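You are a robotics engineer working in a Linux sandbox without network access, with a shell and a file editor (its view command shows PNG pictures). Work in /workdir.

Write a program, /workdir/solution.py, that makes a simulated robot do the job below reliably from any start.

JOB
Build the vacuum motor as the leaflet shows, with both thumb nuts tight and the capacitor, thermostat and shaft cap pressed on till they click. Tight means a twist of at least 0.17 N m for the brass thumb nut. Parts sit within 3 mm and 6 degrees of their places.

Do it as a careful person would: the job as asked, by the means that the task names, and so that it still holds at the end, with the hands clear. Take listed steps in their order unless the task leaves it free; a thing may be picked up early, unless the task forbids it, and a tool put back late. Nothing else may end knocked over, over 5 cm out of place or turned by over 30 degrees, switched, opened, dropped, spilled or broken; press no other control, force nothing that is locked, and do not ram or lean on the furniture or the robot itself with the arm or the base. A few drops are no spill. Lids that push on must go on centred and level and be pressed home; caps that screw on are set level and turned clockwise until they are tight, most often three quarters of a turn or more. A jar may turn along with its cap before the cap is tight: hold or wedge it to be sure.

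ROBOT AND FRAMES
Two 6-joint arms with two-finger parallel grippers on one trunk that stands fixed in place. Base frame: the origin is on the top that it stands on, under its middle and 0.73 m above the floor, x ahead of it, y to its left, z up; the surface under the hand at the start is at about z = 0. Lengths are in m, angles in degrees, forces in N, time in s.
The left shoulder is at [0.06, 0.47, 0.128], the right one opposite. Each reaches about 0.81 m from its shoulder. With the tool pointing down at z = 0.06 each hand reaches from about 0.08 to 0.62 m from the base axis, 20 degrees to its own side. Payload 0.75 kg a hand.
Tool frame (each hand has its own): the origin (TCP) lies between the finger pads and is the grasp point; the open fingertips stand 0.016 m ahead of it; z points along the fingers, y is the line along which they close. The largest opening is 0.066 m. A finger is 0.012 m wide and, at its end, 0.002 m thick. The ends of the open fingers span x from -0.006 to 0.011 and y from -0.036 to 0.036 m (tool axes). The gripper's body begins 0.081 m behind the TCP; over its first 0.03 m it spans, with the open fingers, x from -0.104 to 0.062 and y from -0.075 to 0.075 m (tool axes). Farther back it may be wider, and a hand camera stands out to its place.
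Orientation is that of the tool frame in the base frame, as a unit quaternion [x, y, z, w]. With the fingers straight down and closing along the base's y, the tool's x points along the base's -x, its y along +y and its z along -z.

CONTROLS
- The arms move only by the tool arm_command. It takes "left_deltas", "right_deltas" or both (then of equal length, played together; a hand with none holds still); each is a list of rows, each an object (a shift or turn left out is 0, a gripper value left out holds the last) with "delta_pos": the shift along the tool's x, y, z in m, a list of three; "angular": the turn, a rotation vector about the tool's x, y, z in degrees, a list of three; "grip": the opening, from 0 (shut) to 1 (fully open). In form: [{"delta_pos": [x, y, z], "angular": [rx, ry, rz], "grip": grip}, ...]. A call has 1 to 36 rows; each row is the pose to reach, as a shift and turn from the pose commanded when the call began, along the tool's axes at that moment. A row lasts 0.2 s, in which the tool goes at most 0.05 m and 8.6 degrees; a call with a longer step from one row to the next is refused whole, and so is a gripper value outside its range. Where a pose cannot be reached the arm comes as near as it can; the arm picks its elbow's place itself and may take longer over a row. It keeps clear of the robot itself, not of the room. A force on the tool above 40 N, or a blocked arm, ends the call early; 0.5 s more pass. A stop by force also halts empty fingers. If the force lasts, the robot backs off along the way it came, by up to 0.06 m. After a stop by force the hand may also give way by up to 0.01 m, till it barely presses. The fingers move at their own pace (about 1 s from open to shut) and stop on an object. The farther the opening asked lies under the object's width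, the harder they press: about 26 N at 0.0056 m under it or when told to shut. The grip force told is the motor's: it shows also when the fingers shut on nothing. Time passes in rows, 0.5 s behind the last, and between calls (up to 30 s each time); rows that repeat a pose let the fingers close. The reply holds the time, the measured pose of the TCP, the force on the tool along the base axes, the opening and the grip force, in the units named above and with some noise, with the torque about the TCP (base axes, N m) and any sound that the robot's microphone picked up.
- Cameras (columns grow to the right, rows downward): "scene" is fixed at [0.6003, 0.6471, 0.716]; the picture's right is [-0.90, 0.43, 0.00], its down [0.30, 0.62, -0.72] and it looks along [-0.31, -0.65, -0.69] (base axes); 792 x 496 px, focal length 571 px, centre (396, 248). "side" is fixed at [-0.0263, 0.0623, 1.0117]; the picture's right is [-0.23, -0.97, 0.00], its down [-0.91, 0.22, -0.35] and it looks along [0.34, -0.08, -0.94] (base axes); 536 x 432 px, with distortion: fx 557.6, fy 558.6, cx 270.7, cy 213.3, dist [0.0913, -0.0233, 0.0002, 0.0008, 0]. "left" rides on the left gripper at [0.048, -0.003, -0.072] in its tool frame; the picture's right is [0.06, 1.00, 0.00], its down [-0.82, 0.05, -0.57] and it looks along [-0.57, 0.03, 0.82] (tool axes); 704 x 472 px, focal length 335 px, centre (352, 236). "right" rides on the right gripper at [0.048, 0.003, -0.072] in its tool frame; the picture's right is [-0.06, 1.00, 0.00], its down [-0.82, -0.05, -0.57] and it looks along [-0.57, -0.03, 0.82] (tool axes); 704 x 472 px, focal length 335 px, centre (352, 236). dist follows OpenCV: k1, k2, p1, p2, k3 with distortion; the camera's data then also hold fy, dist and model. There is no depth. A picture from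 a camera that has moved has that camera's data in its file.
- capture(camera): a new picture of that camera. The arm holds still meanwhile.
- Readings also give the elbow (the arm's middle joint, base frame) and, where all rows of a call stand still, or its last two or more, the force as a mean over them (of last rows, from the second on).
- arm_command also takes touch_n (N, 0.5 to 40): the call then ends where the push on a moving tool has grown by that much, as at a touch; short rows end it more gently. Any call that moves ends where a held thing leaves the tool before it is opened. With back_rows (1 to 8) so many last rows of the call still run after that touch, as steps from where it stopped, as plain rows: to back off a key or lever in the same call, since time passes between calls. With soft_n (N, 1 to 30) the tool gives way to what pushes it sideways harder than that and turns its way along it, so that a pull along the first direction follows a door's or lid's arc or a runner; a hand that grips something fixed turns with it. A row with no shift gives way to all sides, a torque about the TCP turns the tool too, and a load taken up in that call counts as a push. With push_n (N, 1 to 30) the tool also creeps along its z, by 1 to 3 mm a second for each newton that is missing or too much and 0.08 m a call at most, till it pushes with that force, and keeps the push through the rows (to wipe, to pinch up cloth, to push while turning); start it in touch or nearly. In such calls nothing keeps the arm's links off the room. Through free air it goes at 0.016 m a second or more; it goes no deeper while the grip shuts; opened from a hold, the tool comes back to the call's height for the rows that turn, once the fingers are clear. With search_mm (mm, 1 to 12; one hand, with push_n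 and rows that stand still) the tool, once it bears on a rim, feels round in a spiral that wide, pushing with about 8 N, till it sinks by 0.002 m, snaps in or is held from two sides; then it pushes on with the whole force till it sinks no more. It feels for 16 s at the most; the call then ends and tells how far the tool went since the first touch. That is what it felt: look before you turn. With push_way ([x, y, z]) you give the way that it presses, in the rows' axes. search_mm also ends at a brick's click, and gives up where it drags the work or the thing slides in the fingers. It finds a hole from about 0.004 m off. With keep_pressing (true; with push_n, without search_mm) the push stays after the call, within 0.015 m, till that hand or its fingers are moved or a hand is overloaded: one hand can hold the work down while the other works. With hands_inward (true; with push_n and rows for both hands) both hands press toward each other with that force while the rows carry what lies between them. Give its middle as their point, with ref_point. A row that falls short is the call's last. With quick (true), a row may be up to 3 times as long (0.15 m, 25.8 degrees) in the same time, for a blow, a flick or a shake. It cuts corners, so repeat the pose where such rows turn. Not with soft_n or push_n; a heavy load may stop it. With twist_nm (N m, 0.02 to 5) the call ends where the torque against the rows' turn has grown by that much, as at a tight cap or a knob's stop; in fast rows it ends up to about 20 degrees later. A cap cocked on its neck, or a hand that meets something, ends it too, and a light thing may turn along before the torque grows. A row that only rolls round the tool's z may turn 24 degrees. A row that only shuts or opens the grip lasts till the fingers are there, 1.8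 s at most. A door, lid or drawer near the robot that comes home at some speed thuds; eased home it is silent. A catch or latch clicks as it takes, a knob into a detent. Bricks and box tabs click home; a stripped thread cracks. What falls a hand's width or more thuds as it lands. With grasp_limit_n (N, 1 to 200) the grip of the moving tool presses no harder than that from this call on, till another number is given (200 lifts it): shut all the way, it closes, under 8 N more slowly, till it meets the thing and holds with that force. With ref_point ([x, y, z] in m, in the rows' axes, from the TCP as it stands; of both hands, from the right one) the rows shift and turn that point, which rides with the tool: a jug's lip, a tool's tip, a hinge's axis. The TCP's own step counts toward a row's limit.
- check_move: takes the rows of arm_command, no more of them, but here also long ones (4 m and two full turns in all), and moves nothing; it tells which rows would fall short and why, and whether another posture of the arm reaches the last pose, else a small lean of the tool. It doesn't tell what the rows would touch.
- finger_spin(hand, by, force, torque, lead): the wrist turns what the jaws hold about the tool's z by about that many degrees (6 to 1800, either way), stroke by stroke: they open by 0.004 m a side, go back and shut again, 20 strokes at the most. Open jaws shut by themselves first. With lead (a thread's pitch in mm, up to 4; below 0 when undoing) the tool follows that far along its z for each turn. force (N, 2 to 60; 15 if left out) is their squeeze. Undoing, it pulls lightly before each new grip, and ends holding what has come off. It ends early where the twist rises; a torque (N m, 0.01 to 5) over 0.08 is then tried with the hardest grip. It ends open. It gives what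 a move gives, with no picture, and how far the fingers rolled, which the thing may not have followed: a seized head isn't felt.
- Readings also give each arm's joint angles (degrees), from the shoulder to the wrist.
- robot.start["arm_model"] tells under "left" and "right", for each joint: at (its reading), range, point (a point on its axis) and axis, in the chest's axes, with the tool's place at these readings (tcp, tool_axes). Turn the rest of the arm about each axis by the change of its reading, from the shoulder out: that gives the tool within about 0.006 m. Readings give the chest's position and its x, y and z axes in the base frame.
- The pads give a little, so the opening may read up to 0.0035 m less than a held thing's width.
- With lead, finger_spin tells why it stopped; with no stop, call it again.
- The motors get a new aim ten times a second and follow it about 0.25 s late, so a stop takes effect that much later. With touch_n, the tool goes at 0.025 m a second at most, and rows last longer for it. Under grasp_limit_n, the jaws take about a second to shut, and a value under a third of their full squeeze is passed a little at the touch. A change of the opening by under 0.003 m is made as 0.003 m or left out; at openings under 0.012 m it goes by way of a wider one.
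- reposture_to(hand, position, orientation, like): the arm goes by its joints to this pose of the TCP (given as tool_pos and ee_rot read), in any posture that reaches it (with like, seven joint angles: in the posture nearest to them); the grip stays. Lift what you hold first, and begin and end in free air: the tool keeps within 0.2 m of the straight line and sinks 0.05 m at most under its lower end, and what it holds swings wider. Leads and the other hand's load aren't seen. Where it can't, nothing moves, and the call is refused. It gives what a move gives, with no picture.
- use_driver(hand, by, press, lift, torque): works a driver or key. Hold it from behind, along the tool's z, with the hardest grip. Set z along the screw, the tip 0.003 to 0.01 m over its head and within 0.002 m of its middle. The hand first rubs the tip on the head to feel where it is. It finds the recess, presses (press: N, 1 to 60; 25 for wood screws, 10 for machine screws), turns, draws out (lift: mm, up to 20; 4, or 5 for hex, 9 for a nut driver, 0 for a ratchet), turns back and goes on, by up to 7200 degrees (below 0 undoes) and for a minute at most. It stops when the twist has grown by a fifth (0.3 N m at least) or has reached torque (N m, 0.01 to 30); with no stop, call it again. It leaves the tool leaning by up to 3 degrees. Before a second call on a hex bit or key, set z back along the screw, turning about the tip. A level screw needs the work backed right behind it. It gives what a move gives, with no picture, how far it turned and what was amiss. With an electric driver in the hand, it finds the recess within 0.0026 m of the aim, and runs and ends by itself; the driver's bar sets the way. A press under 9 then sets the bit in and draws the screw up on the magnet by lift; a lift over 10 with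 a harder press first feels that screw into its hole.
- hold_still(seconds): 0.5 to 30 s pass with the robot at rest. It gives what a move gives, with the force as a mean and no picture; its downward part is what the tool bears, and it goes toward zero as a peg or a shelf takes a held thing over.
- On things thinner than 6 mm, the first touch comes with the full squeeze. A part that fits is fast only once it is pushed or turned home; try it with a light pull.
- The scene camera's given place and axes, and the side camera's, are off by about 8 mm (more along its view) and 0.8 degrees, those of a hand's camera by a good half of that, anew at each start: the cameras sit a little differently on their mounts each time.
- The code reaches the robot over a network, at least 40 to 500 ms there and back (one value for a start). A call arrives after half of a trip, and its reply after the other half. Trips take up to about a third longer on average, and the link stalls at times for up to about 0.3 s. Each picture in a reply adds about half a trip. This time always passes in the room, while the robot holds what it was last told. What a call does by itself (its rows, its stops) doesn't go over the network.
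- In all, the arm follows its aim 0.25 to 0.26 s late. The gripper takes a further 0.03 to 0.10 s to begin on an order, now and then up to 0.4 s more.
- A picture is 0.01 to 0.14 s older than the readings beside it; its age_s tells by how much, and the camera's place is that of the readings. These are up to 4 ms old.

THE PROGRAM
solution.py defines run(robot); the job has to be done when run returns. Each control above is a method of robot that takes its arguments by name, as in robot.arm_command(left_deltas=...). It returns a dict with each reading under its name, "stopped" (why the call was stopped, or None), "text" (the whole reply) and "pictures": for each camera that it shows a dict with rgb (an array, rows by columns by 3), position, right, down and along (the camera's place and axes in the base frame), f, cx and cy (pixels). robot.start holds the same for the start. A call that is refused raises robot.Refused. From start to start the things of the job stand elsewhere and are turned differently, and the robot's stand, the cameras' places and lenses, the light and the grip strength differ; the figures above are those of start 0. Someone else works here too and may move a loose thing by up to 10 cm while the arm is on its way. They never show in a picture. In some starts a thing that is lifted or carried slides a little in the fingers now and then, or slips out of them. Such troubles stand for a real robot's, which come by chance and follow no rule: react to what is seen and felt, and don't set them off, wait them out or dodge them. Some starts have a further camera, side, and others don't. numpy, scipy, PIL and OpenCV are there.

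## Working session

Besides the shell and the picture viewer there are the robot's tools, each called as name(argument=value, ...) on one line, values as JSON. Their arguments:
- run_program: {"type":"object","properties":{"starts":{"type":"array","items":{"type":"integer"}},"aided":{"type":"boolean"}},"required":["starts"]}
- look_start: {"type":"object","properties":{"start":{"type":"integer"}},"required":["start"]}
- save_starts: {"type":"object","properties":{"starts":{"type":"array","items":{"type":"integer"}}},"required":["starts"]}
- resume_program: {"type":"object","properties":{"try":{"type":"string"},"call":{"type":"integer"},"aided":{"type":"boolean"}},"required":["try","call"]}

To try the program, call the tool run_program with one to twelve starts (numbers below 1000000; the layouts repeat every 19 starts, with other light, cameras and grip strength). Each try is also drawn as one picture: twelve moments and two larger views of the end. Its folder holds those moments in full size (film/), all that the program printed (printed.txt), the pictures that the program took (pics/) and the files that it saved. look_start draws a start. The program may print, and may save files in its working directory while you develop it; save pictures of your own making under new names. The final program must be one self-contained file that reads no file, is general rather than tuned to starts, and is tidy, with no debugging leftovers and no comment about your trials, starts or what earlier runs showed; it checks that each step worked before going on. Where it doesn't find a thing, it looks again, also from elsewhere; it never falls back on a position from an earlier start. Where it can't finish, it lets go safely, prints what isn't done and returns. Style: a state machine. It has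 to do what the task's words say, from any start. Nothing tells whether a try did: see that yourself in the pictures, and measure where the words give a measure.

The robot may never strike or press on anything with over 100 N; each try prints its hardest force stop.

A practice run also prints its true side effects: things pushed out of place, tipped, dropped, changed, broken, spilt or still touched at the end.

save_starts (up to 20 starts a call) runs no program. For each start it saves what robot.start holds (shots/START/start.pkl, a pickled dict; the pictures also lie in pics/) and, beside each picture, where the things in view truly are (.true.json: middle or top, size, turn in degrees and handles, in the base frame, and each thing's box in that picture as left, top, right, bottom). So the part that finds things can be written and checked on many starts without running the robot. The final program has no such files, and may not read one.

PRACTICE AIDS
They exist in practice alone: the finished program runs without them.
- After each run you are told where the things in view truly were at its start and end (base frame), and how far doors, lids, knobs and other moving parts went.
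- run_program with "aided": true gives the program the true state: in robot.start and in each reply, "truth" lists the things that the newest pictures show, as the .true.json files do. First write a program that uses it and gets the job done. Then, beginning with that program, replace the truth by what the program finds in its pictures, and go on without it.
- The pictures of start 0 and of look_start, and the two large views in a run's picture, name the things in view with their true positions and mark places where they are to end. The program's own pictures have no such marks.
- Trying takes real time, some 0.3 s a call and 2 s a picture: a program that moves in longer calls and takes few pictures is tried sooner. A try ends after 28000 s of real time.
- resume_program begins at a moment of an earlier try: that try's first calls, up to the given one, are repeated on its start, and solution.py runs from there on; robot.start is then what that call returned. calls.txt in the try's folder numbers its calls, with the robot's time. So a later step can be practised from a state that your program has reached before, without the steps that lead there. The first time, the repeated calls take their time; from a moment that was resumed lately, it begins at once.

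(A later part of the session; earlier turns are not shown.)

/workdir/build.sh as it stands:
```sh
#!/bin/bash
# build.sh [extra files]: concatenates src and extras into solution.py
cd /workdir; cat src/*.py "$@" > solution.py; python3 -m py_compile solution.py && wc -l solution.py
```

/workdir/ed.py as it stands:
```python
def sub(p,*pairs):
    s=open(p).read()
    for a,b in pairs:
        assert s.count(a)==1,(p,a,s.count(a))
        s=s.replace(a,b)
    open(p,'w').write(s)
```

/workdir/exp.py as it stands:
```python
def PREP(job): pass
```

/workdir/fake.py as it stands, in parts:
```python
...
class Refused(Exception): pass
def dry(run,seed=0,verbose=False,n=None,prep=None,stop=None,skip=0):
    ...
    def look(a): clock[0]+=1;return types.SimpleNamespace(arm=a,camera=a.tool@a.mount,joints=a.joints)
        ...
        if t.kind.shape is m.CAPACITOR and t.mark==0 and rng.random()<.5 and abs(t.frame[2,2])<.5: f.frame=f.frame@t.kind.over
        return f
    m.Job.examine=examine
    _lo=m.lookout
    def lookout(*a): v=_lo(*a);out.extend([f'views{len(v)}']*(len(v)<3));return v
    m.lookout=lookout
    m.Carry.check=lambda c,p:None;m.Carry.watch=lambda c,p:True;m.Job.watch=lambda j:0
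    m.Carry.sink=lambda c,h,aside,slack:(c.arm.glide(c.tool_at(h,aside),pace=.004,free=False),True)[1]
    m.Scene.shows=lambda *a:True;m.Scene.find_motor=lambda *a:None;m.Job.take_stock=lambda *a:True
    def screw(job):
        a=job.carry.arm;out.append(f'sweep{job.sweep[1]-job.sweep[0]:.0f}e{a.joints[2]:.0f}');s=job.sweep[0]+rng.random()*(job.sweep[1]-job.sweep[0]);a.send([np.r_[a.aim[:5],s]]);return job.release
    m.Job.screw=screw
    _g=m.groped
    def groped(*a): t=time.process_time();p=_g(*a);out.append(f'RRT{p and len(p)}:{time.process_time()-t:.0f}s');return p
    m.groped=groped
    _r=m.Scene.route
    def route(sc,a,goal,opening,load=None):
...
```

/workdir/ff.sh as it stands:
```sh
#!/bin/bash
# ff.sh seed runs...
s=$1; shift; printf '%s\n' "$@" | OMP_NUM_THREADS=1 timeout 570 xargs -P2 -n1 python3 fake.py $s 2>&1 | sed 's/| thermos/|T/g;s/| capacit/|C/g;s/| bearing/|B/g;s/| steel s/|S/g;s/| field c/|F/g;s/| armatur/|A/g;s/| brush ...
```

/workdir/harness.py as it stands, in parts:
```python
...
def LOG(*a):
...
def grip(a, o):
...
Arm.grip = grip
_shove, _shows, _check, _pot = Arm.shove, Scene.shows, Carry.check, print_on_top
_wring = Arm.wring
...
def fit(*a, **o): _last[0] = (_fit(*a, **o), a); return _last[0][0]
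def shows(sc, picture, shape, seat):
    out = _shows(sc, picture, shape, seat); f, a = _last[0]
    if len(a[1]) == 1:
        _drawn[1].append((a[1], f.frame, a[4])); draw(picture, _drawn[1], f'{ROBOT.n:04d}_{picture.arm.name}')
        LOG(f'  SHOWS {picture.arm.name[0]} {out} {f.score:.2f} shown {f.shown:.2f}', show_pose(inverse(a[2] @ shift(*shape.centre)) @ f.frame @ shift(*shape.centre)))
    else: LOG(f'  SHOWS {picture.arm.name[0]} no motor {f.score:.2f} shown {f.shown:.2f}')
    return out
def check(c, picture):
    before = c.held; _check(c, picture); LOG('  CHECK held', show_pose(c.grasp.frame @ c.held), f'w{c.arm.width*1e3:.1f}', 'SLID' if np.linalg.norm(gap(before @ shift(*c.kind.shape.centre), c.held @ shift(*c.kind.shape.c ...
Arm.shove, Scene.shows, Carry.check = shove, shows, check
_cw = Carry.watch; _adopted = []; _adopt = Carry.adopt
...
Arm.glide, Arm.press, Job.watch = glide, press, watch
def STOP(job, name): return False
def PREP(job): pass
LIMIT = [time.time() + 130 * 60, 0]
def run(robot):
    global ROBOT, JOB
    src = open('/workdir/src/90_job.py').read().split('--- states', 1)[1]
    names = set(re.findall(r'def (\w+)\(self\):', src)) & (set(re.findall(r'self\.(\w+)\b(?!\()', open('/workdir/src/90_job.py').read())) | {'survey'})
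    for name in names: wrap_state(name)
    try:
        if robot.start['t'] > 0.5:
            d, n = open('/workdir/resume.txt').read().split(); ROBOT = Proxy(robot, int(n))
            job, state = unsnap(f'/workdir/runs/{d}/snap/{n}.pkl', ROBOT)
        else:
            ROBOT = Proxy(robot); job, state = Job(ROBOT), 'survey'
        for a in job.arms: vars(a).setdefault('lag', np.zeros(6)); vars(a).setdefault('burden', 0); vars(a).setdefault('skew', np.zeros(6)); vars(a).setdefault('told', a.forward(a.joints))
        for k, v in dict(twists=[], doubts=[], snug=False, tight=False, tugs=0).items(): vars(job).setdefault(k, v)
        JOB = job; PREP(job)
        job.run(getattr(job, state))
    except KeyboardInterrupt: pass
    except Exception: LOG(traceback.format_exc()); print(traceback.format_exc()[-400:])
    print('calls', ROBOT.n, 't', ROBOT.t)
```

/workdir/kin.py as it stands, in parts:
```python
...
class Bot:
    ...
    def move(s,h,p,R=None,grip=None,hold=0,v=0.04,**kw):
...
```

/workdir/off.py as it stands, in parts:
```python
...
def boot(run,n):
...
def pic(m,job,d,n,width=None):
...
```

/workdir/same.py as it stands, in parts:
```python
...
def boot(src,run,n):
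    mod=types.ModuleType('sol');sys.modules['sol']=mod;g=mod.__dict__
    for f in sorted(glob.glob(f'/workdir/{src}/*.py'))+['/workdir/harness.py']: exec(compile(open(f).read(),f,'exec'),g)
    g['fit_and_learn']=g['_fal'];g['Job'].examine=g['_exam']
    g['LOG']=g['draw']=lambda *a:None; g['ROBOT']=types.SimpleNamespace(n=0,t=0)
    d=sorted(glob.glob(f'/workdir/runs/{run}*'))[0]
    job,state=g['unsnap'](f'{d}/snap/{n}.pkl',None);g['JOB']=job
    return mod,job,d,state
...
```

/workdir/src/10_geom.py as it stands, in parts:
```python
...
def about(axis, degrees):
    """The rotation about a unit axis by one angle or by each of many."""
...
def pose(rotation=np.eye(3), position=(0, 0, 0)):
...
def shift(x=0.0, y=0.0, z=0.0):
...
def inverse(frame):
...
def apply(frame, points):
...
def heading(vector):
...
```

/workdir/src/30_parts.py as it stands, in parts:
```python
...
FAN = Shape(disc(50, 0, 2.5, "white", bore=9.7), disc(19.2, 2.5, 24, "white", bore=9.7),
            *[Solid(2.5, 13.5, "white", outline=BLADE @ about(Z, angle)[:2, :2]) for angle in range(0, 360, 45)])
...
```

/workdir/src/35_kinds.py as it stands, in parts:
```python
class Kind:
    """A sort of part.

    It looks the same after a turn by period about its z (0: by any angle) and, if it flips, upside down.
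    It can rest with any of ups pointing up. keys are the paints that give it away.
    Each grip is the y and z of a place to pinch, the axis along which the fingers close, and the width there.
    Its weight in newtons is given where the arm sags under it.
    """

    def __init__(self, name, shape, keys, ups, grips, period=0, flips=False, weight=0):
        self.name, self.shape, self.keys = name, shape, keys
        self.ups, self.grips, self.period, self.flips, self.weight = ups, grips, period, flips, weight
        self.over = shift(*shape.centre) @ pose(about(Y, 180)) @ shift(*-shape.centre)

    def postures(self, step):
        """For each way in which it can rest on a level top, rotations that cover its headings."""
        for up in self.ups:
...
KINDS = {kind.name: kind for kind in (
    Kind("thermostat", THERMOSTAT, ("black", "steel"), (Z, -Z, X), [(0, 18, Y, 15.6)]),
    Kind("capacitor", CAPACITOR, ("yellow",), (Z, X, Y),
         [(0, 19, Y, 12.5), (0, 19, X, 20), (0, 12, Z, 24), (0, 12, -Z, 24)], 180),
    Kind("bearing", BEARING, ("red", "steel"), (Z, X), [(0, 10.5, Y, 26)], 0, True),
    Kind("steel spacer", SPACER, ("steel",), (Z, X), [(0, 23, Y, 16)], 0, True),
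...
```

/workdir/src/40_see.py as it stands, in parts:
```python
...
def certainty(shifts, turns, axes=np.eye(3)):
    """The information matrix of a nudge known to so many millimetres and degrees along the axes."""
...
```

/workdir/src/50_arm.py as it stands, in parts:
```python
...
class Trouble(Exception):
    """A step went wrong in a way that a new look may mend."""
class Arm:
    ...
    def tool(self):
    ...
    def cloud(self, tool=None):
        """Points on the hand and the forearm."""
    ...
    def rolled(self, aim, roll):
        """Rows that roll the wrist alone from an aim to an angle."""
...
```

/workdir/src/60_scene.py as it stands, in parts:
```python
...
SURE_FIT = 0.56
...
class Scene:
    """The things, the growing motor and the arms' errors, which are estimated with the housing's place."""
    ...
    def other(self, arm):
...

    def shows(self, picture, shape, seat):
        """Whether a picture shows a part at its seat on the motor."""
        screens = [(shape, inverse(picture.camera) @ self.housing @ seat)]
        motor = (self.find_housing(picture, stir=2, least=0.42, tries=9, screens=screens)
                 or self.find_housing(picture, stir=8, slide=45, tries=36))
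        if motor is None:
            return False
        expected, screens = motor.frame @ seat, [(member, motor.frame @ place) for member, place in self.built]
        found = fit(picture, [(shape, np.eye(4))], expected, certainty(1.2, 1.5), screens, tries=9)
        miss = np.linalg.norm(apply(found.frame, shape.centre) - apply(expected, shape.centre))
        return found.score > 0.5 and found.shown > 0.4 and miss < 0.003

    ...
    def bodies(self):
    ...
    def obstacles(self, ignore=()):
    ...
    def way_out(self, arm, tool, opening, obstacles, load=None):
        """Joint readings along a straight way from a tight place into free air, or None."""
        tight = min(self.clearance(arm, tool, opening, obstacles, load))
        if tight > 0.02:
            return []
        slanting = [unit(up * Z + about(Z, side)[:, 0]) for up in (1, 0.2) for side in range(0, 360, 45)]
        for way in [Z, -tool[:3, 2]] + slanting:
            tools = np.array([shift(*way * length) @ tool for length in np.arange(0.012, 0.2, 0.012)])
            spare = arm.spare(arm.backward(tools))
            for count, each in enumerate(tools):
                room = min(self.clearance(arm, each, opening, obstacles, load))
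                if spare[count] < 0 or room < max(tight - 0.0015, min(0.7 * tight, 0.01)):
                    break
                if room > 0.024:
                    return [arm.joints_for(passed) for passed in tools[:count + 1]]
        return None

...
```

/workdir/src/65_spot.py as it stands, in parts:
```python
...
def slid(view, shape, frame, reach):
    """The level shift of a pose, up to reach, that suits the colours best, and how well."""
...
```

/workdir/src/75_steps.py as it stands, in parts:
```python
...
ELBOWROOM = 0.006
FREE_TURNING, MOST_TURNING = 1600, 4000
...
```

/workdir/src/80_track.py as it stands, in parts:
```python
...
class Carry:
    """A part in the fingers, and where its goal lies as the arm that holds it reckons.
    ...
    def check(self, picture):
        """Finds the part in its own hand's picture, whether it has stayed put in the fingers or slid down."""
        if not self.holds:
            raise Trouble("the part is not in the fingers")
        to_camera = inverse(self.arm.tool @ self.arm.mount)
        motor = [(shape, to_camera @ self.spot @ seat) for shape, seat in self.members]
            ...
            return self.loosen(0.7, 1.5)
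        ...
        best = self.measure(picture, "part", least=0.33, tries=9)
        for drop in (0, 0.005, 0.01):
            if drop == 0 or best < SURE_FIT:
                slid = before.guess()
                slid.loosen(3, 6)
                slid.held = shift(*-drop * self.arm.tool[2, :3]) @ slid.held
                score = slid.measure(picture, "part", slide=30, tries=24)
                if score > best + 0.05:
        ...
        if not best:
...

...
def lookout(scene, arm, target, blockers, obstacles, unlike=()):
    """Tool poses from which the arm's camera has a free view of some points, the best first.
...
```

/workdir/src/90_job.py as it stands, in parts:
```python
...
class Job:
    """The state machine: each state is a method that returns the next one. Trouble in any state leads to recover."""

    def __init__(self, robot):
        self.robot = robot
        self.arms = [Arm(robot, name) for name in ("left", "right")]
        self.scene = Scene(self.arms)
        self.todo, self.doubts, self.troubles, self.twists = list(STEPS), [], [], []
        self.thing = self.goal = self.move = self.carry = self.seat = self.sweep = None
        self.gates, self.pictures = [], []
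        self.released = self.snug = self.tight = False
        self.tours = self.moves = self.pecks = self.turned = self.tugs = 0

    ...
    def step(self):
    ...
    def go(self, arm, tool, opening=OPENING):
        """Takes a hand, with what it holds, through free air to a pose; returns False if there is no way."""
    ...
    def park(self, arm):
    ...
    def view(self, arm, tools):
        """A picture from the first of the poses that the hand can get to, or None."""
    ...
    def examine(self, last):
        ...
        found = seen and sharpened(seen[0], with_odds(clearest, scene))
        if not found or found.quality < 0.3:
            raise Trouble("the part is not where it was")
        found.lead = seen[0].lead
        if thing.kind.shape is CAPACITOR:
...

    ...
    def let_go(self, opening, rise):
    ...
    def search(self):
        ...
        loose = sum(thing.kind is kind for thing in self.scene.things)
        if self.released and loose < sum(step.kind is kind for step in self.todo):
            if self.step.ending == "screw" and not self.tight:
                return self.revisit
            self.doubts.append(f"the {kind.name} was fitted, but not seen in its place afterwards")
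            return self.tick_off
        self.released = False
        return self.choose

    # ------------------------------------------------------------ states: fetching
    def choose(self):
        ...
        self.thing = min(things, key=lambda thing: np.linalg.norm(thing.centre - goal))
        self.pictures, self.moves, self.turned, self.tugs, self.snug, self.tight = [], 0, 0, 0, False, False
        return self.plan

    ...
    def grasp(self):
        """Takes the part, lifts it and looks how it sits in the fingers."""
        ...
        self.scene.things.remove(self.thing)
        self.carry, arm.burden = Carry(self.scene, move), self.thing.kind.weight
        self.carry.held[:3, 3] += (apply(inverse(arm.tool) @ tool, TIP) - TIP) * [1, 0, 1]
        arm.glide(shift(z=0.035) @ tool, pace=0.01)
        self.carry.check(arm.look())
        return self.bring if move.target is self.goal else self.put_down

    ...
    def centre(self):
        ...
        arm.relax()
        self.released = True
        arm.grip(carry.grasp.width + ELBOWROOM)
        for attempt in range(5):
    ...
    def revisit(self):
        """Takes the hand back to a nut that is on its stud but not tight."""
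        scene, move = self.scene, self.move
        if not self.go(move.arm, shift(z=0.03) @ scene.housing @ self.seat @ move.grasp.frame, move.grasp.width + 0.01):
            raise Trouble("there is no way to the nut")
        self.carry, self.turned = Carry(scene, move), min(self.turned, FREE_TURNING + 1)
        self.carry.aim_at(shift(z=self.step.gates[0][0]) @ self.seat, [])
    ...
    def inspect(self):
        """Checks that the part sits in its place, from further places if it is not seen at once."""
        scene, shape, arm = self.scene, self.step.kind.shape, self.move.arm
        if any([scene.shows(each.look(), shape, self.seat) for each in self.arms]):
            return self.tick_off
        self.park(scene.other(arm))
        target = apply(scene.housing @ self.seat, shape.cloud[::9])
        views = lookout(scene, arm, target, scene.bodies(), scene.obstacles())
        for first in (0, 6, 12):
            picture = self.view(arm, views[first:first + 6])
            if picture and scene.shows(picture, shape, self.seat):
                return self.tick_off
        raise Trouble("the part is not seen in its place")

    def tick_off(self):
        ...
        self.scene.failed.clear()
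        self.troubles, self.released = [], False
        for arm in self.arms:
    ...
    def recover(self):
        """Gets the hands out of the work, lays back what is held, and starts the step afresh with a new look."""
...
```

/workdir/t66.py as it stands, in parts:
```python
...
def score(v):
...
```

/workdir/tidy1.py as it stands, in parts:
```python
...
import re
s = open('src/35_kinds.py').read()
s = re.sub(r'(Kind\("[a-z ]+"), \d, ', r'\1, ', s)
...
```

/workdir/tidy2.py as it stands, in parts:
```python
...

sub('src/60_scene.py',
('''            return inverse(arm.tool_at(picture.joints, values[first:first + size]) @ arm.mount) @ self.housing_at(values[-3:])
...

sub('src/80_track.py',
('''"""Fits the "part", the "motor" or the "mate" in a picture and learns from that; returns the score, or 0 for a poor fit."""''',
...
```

```bash
cd /workdir && cat > e1.py <<'E'
from ed import sub
sub('src/35_kinds.py',
('''    Its weight in newtons is given where the arm sags under it.
''','''    Its weight in newtons is given where the arm sags under it.
    spins are the turns about its z to reckon with once it has been held: the fan's round hub rolls between the pads.
'''),
('''shift(*-shape.centre)

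    def postures''','''shift(*-shape.centre)
        self.spins = [pose(about(Z, angle)) for angle in sorted(range(-20, 21, 5), key=abs) if shape is FAN or not angle]

    def postures'''),
('''[(0, 19, Y, 12.5), (0, 19, X, 20),''','''[(0, 19, Y, 12.5), (0, 5, Y, 12.5), (0, 19, X, 20),'''))
sub('src/80_track.py',
('''whether it has stayed put in the fingers or slid down.''','''whether it has stayed put in the fingers, slid down or rolled.'''),
('''        for drop in (0, 0.005, 0.01):
            if drop == 0 or best < SURE_FIT:''','''        for count, (drop, spin) in enumerate(itertools.product((0, 0.005, 0.01), self.kind.spins)):
            if count == 0 or best < SURE_FIT:'''),
('''self.arm.tool[2, :3]) @ slid.held
''','''self.arm.tool[2, :3]) @ slid.held @ spin
'''))
sub('src/60_scene.py',
('''    def shows(self, picture, shape, seat):
        """Whether a picture shows a part at its seat on the motor."""
        screens = [(shape, inverse(picture.camera) @ self.housing @ seat)]
''','''    def seats_shown(self, picture, kind, seat):
        """The ways of sitting at its seat on the motor in which a picture shows a part, each with its score."""
        shape, screens = kind.shape, [(kind.shape, inverse(picture.camera) @ self.housing @ seat)]
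'''),
('''            return False
        expected, screens = motor.frame @ seat, [(member, motor.frame @ place) for member, place in self.built]
        found = fit(picture, [(shape, np.eye(4))], expected, certainty(1.2, 1.5), screens, tries=9)
        miss = np.linalg.norm(apply(found.frame, shape.centre) - apply(expected, shape.centre))
        return found.score > 0.5 and found.shown > 0.4 and miss < 0.003
''','''            return []
        screens, shown = [(member, motor.frame @ place) for member, place in self.built], []
        for spun in seat @ np.array(kind.spins):
            found = fit(picture, [(shape, np.eye(4))], motor.frame @ spun, certainty(1.2, 1.5), screens, tries=9)
            miss = np.linalg.norm(apply(found.frame, shape.centre) - apply(motor.frame @ spun, shape.centre))
            if found.score > 0.5 and found.shown > 0.4 and miss < 0.003:
                shown.append((found.score, spun))
        return shown
'''))
sub('src/90_job.py',
('''    """The state machine: each state is a method that returns the next one. Trouble in any state leads to recover."""
''','''    """The state machine: each state is a method that returns the next one. Trouble in any state leads to recover.

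    released is the move that has left the step's part on the motor, until that part is ticked off or picked up again.
    Meanwhile, mirages counts the sightings of it on the bench that a close look did not bear out.
    """
'''),
('''self.move = self.carry = self.seat = self.sweep = None''','''self.move = self.released = self.carry = self.seat = self.sweep = None'''),
('''        self.released = self.snug = self.tight = False
        self.tours = self.moves = self.pecks = self.turned = self.tugs = 0''','''        self.snug = self.tight = False
        self.tours = self.moves = self.pecks = self.turned = self.tugs = self.mirages = 0'''),
('''        if not found or found.quality < 0.3:
''','''        if not found or found.quality < 0.3:
            self.mirages += 1
'''),
('''        if self.released and loose < sum(step.kind is kind for step in self.todo):
            if self.step.ending == "screw" and not self.tight:
                return self.revisit
            self.doubts.append(f"the {kind.name} was fitted, but not seen in its place afterwards")
            return self.tick_off
        self.released = False
        return self.choose
''','''        if self.released and (loose < sum(step.kind is kind for step in self.todo) or self.mirages > 1):
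            if self.step.ending == "screw" and not self.tight:
                return self.revisit
            self.doubts.append(f"the {kind.name} was fitted, but not seen in its place afterwards")
            return self.tick_off
        return self.choose
'''),
('''        self.pictures, self.moves, self.turned, self.tugs, self.snug, self.tight = [], 0, 0, 0, False, False
''','''        self.pictures, self.moves = [], 0
'''),
('''        self.carry, arm.burden = Carry(self.scene, move), self.thing.kind.weight
''','''        self.carry, arm.burden = Carry(self.scene, move), self.thing.kind.weight
        if self.carry.holds:
            self.released, self.turned, self.tugs, self.snug, self.tight = None, 0, 0, False, False
'''),
('''        self.released = True
        arm.grip(carry.grasp.width + ELBOWROOM)''','''        self.released, self.mirages = self.move, 0
        arm.grip(carry.grasp.width + ELBOWROOM)'''),
('''        scene, move = self.scene, self.move
        if not self.go(move.arm, shift(z=0.03)''','''        scene, move = self.scene, self.released
        if not self.go(move.arm, shift(z=0.03)'''),
('''        self.carry, self.turned = Carry(scene, move), min(self.turned, FREE_TURNING + 1)''','''        self.move, self.carry, self.turned = move, Carry(scene, move), min(self.turned, FREE_TURNING + 1)'''),
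('''        self.released = True
        self.let_go(''','''        self.released, self.mirages = self.move, 0
        self.let_go('''),
('''        scene, shape, arm = self.scene, self.step.kind.shape, self.move.arm
        if any([scene.shows(each.look(), shape, self.seat) for each in self.arms]):
            return self.tick_off
        self.park(scene.other(arm))
        target = apply(scene.housing @ self.seat, shape.cloud[::9])
        views = lookout(scene, arm, target, scene.bodies(), scene.obstacles())
        for first in (0, 6, 12):
            picture = self.view(arm, views[first:first + 6])
            if picture and scene.shows(picture, shape, self.seat):
                return self.tick_off
        raise Trouble("the part is not seen in its place")
''','''        scene, kind, arm = self.scene, self.step.kind, self.move.arm
        shown = [seat for each in self.arms for seat in scene.seats_shown(each.look(), kind, self.seat)]
        if not shown:
            self.park(scene.other(arm))
            target = apply(scene.housing @ self.seat, kind.shape.cloud[::9])
            views = lookout(scene, arm, target, scene.bodies(), scene.obstacles())
            for first in (0, 6, 12):
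                picture = None if shown else self.view(arm, views[first:first + 6])
                shown += scene.seats_shown(picture, kind, self.seat) if picture else []
        if not shown:
            raise Trouble("the part is not seen in its place")
        self.seat = max(shown, key=lambda pair: pair[0])[1]
        return self.tick_off
'''),
('''        self.troubles, self.released = [], False''','''        self.troubles, self.released = [], None'''))
sub('harness.py',
('Arm.shove, Scene.shows, Carry.check, print_on_top','Arm.shove, Scene.seats_shown, Carry.check, print_on_top'),
('''def shows(sc, picture, shape, seat):
    out = _shows(sc, picture, shape, seat); f, a = _last[0]''','''def shows(sc, picture, kind, seat):
    shape = kind.shape; res = _shows(sc, picture, kind, seat); f, a = _last[0]; out = bool(res)
    if shape is FAN: LOG('   spins', [(round(s, 2), round(heading((inverse(seat) @ q)[:3, 0]))) for s, q in res])'''),
('''{f.shown:.2f}')
    return out
def check''','''{f.shown:.2f}')
    return res
def check'''),
('Arm.shove, Scene.shows, Carry.check = shove','Arm.shove, Scene.seats_shown, Carry.check = shove'),
('tight=False, tugs=0)','tight=False, tugs=0, mirages=0)'))
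sub('fake.py',('m.Scene.shows=lambda *a:True','m.Scene.seats_shown=lambda sc,p,k,seat:[(1,seat)];job.mirages=0'))
E
python3 e1.py && ./build.sh && python3 lint.py; awk 'length>120' src/*.py; grep -n "released" src/*.py
```

```text
2553 solution.py
unused globals []
unused attrs set()
unused local outline {'eye'}
UNDEFINED top s
UNDEFINED top t
UNDEFINED top angle
UNDEFINED top kind
UNDEFINED top i
UNDEFINED top z
UNDEFINED top x0
UNDEFINED top x1
UNDEFINED top y0
UNDEFINED top y1
UNDEFINED top piece
UNDEFINED top x
UNDEFINED top points
UNDEFINED top index
UNDEFINED top name
UNDEFINED top rod
        self.spins = [pose(about(Z, angle)) for angle in sorted(range(-20, 21, 5), key=abs) if shape is FAN or not angle]
src/90_job.py:16:    released is the move that has left the step's part on the motor, until that part is ticked off or picked up again.
src/90_job.py:25:        self.thing = self.goal = self.move = self.released = self.carry = self.seat = self.sweep = None
src/90_job.py:196:        if self.released and (loose < sum(step.kind is kind for step in self.todo) or self.mirages > 1):
src/90_job.py:270:            self.released, self.turned, self.tugs, self.snug, self.tight = None, 0, 0, False, False
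src/90_job.py:363:        self.released, self.mirages = self.move, 0
src/90_job.py:417:        scene, move = self.scene, self.released
src/90_job.py:425:        self.released, self.mirages = self.move, 0
src/90_job.py:448:        self.troubles, self.released = [], None
src/90_job.py:460:        if carry and (self.released or not carry.holds or len(self.troubles) > ATTEMPTS):
```

```bash
cd /workdir && python3 - <<'E'
from ed import sub
sub('src/35_kinds.py',('[pose(about(Z, angle)) for angle in sorted(range(-20, 21, 5), key=abs) if shape is FAN or not angle]','[pose(about(Z, yaw)) for yaw in sorted(range(-20, 21, 5), key=abs) if shape is FAN or not yaw]'))
E
cat > t93.py <<'E'
from off import *
import time
m,job,d=boot('048_start88',1129);m.draw=lambda *a:None
L=m.LOG;m.LOG=lambda *a:None if 'fit' in str(a[0]) else print(*a)
for n in (1130,1131,1135):
    t=time.time();job.scene.seats_shown(pic(m,job,d,n,job.arms[1].width if n==1131 else .066),m.KINDS['fan'],job.seat);print(round(time.time()-t,1),'s')
m,job,d=boot('048_start88',1117);m.draw=lambda *a:None;m.LOG=lambda *a:print(*a)
t=time.time();c=job.carry;c.check(pic(m,job,d,1118,c.arm.width));print(round(time.time()-t,1),'s')
E
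python3 t93.py; for s in 1 2; do ./ff.sh $s 048_start73 048_start88; done
```

```text
   spins [(np.float64(0.56), 10), (np.float64(0.54), 15)]
  SHOWS l True 0.45 shown 1.00 [ 0.4 -0.4  0.2] [ 0.1 -0.3 -0.6]
0.7 s
   spins [(np.float64(0.62), 10), (np.float64(0.62), 15)]
  SHOWS r True 0.44 shown 0.77 [-0.4 -0.3  0.2] [ 0.5 -1.1 -0.5]
0.8 s
   spins [(np.float64(0.61), 10), (np.float64(0.61), 15)]
  SHOWS r True 0.48 shown 1.00 [ 0.5 -0.4  0.6] [ 1.5  0.1 -2.2]
0.9 s
    fit r n1 0.33 shown 0.73 d [-0.  -0.1  0.1]
    fit r n1 0.35 shown 0.73 d [-0.  -0.2 -0.1]
    fit r n1 0.32 shown 0.74 d [-0.  -0.4  0.3]
    fit r n1 0.41 shown 0.77 d [-0.1 -2.1  2. ]
    fit r n1 0.35 shown 0.74 d [ 0.2  0.4 -0.7]
    fit r n1 0.56 shown 0.77 d [-0.2 -1.9  3.6]
    fit r n1 0.35 shown 0.74 d [ 0.   1.3 -0.8]
    fit r n1 0.45 shown 0.77 d [ 0.  -0.4  0.4]
    fit r n1 0.37 shown 0.76 d [ 0.1  1.  -1.4]
    fit r n1 0.39 shown 0.77 d [ 0.3  0.1 -0.6]
    fit r n1 0.35 shown 0.75 d [0.2 1.4 2.8]
    fit r n1 0.34 shown 0.76 d [0.1 1.3 2.7]
    fit r n1 0.52 shown 0.77 d [-0.7  1.7  1.9]
    fit r n1 0.34 shown 0.76 d [0.1 1.4 2.6]
    fit r n1 0.56 shown 0.77 d [ 0.   2.4 -1.6]
    fit r n1 0.34 shown 0.77 d [ 0.1  3.5 -2. ]
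    fit r n1 0.56 shown 0.77 d [ 0.2  2.4 -1.5]
    fit r n1 0.36 shown 0.81 d [0.6 1.5 1.9]
    fit r n1 0.39 shown 0.80 d [ 0.2  3.6 -2.5]
    fit r n1 0.36 shown 0.76 d [0.2 5.4 0.6]
    fit r n1 0.34 shown 0.77 d [0.2 5.5 0.2]
    fit r n1 0.54 shown 0.77 d [-0.5  5.6 -0.4]
    fit r n1 0.34 shown 0.76 d [0.2 5.5 0.1]
    fit r n1 0.55 shown 0.78 d [ 0.1  5.7 -0.5]
    fit r n1 0.32 shown 0.79 d [0.4 4.7 1.1]
    fit r n1 0.50 shown 0.78 d [0.9 5.6 0.2]
    fit r n1 0.36 shown 0.80 d [ 0.7  5.6 -0.5]
    fit r n1 0.42 shown 0.81 d [0.4 5.5 0.2]
  CHECK held [ 1.  -0.1 -3.1] [0.1 1.2 9.6] w17.6 SLID
6.1 s
048_start88 1 cpu46 sim980 |T l50 l10* |C l-40 l10* |B l40* ^22/12x19 |S l30* |S l40* |F l10* |A l-50* ^35/11x31 |P l20* |b l10* |b r5* |n r10* RRT3:0s ^31/10x32 |n r10* |E r10* |N r10 l5* sweep93e48 |N r5* sweep99e58 |B r20* |f r20* |c r10*
048_start73 1 cpu69 sim1121 |T l50 l10* |C l50 l-120 ^13/7x14 l-45 ^30/24x12 <put_down 9s> l10* |B r40* ^25/15x25 |S l30* |S l30* |F l5* |A l40* l40* ^33/9x27 |P l10* |b r10 ^19/12x20 l10* ^26/7x21 |b r20* |n l10* |n r20* |E r50* ^31/7x34 |N r10 l10* sweep60e34 |N r10 l5* sweep99e54 |B l-30* |f r30* |c r30*
048_start88 2 cpu52 sim993 |T l50 l10* |C l-40 l-45 l10* |B l40* ^22/12x19 |S l30* |S l40* |F l10* |A l-50* ^35/11x31 |P l20* |b l10* |b r5* |n r10* |n r10* |E r10* |N r10 l5* sweep96e47 |N r5* sweep93e58 |B r20* |f r20* |c r10*
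048_start73 2 cpu68 sim1115 |T l50 ^16/9x20 l10* |C l50 l-120 l-120 ^13/7x14 l-45 ^17/11x12 <put_down 8s> l10* |B r40* ^25/15x25 |S l30* |S l30* |F l5* |A l40* ^33/9x26 |P l10* |b r10 ^27/20x19 l10* ^26/7x21 |b r20* |n l10* |n r20* |E r50* |N r10 l10* sweep54e33 |N r10 l5* sweep99e55 |B l-30* |f r30* |c r30*
```

```bash
cd /workdir && cp -r src src_bak_049 && ./build.sh && cp solution.py sol_049.py && ./build.sh harness.py exp.py
```

```text
2553 solution.py
2710 solution.py
```

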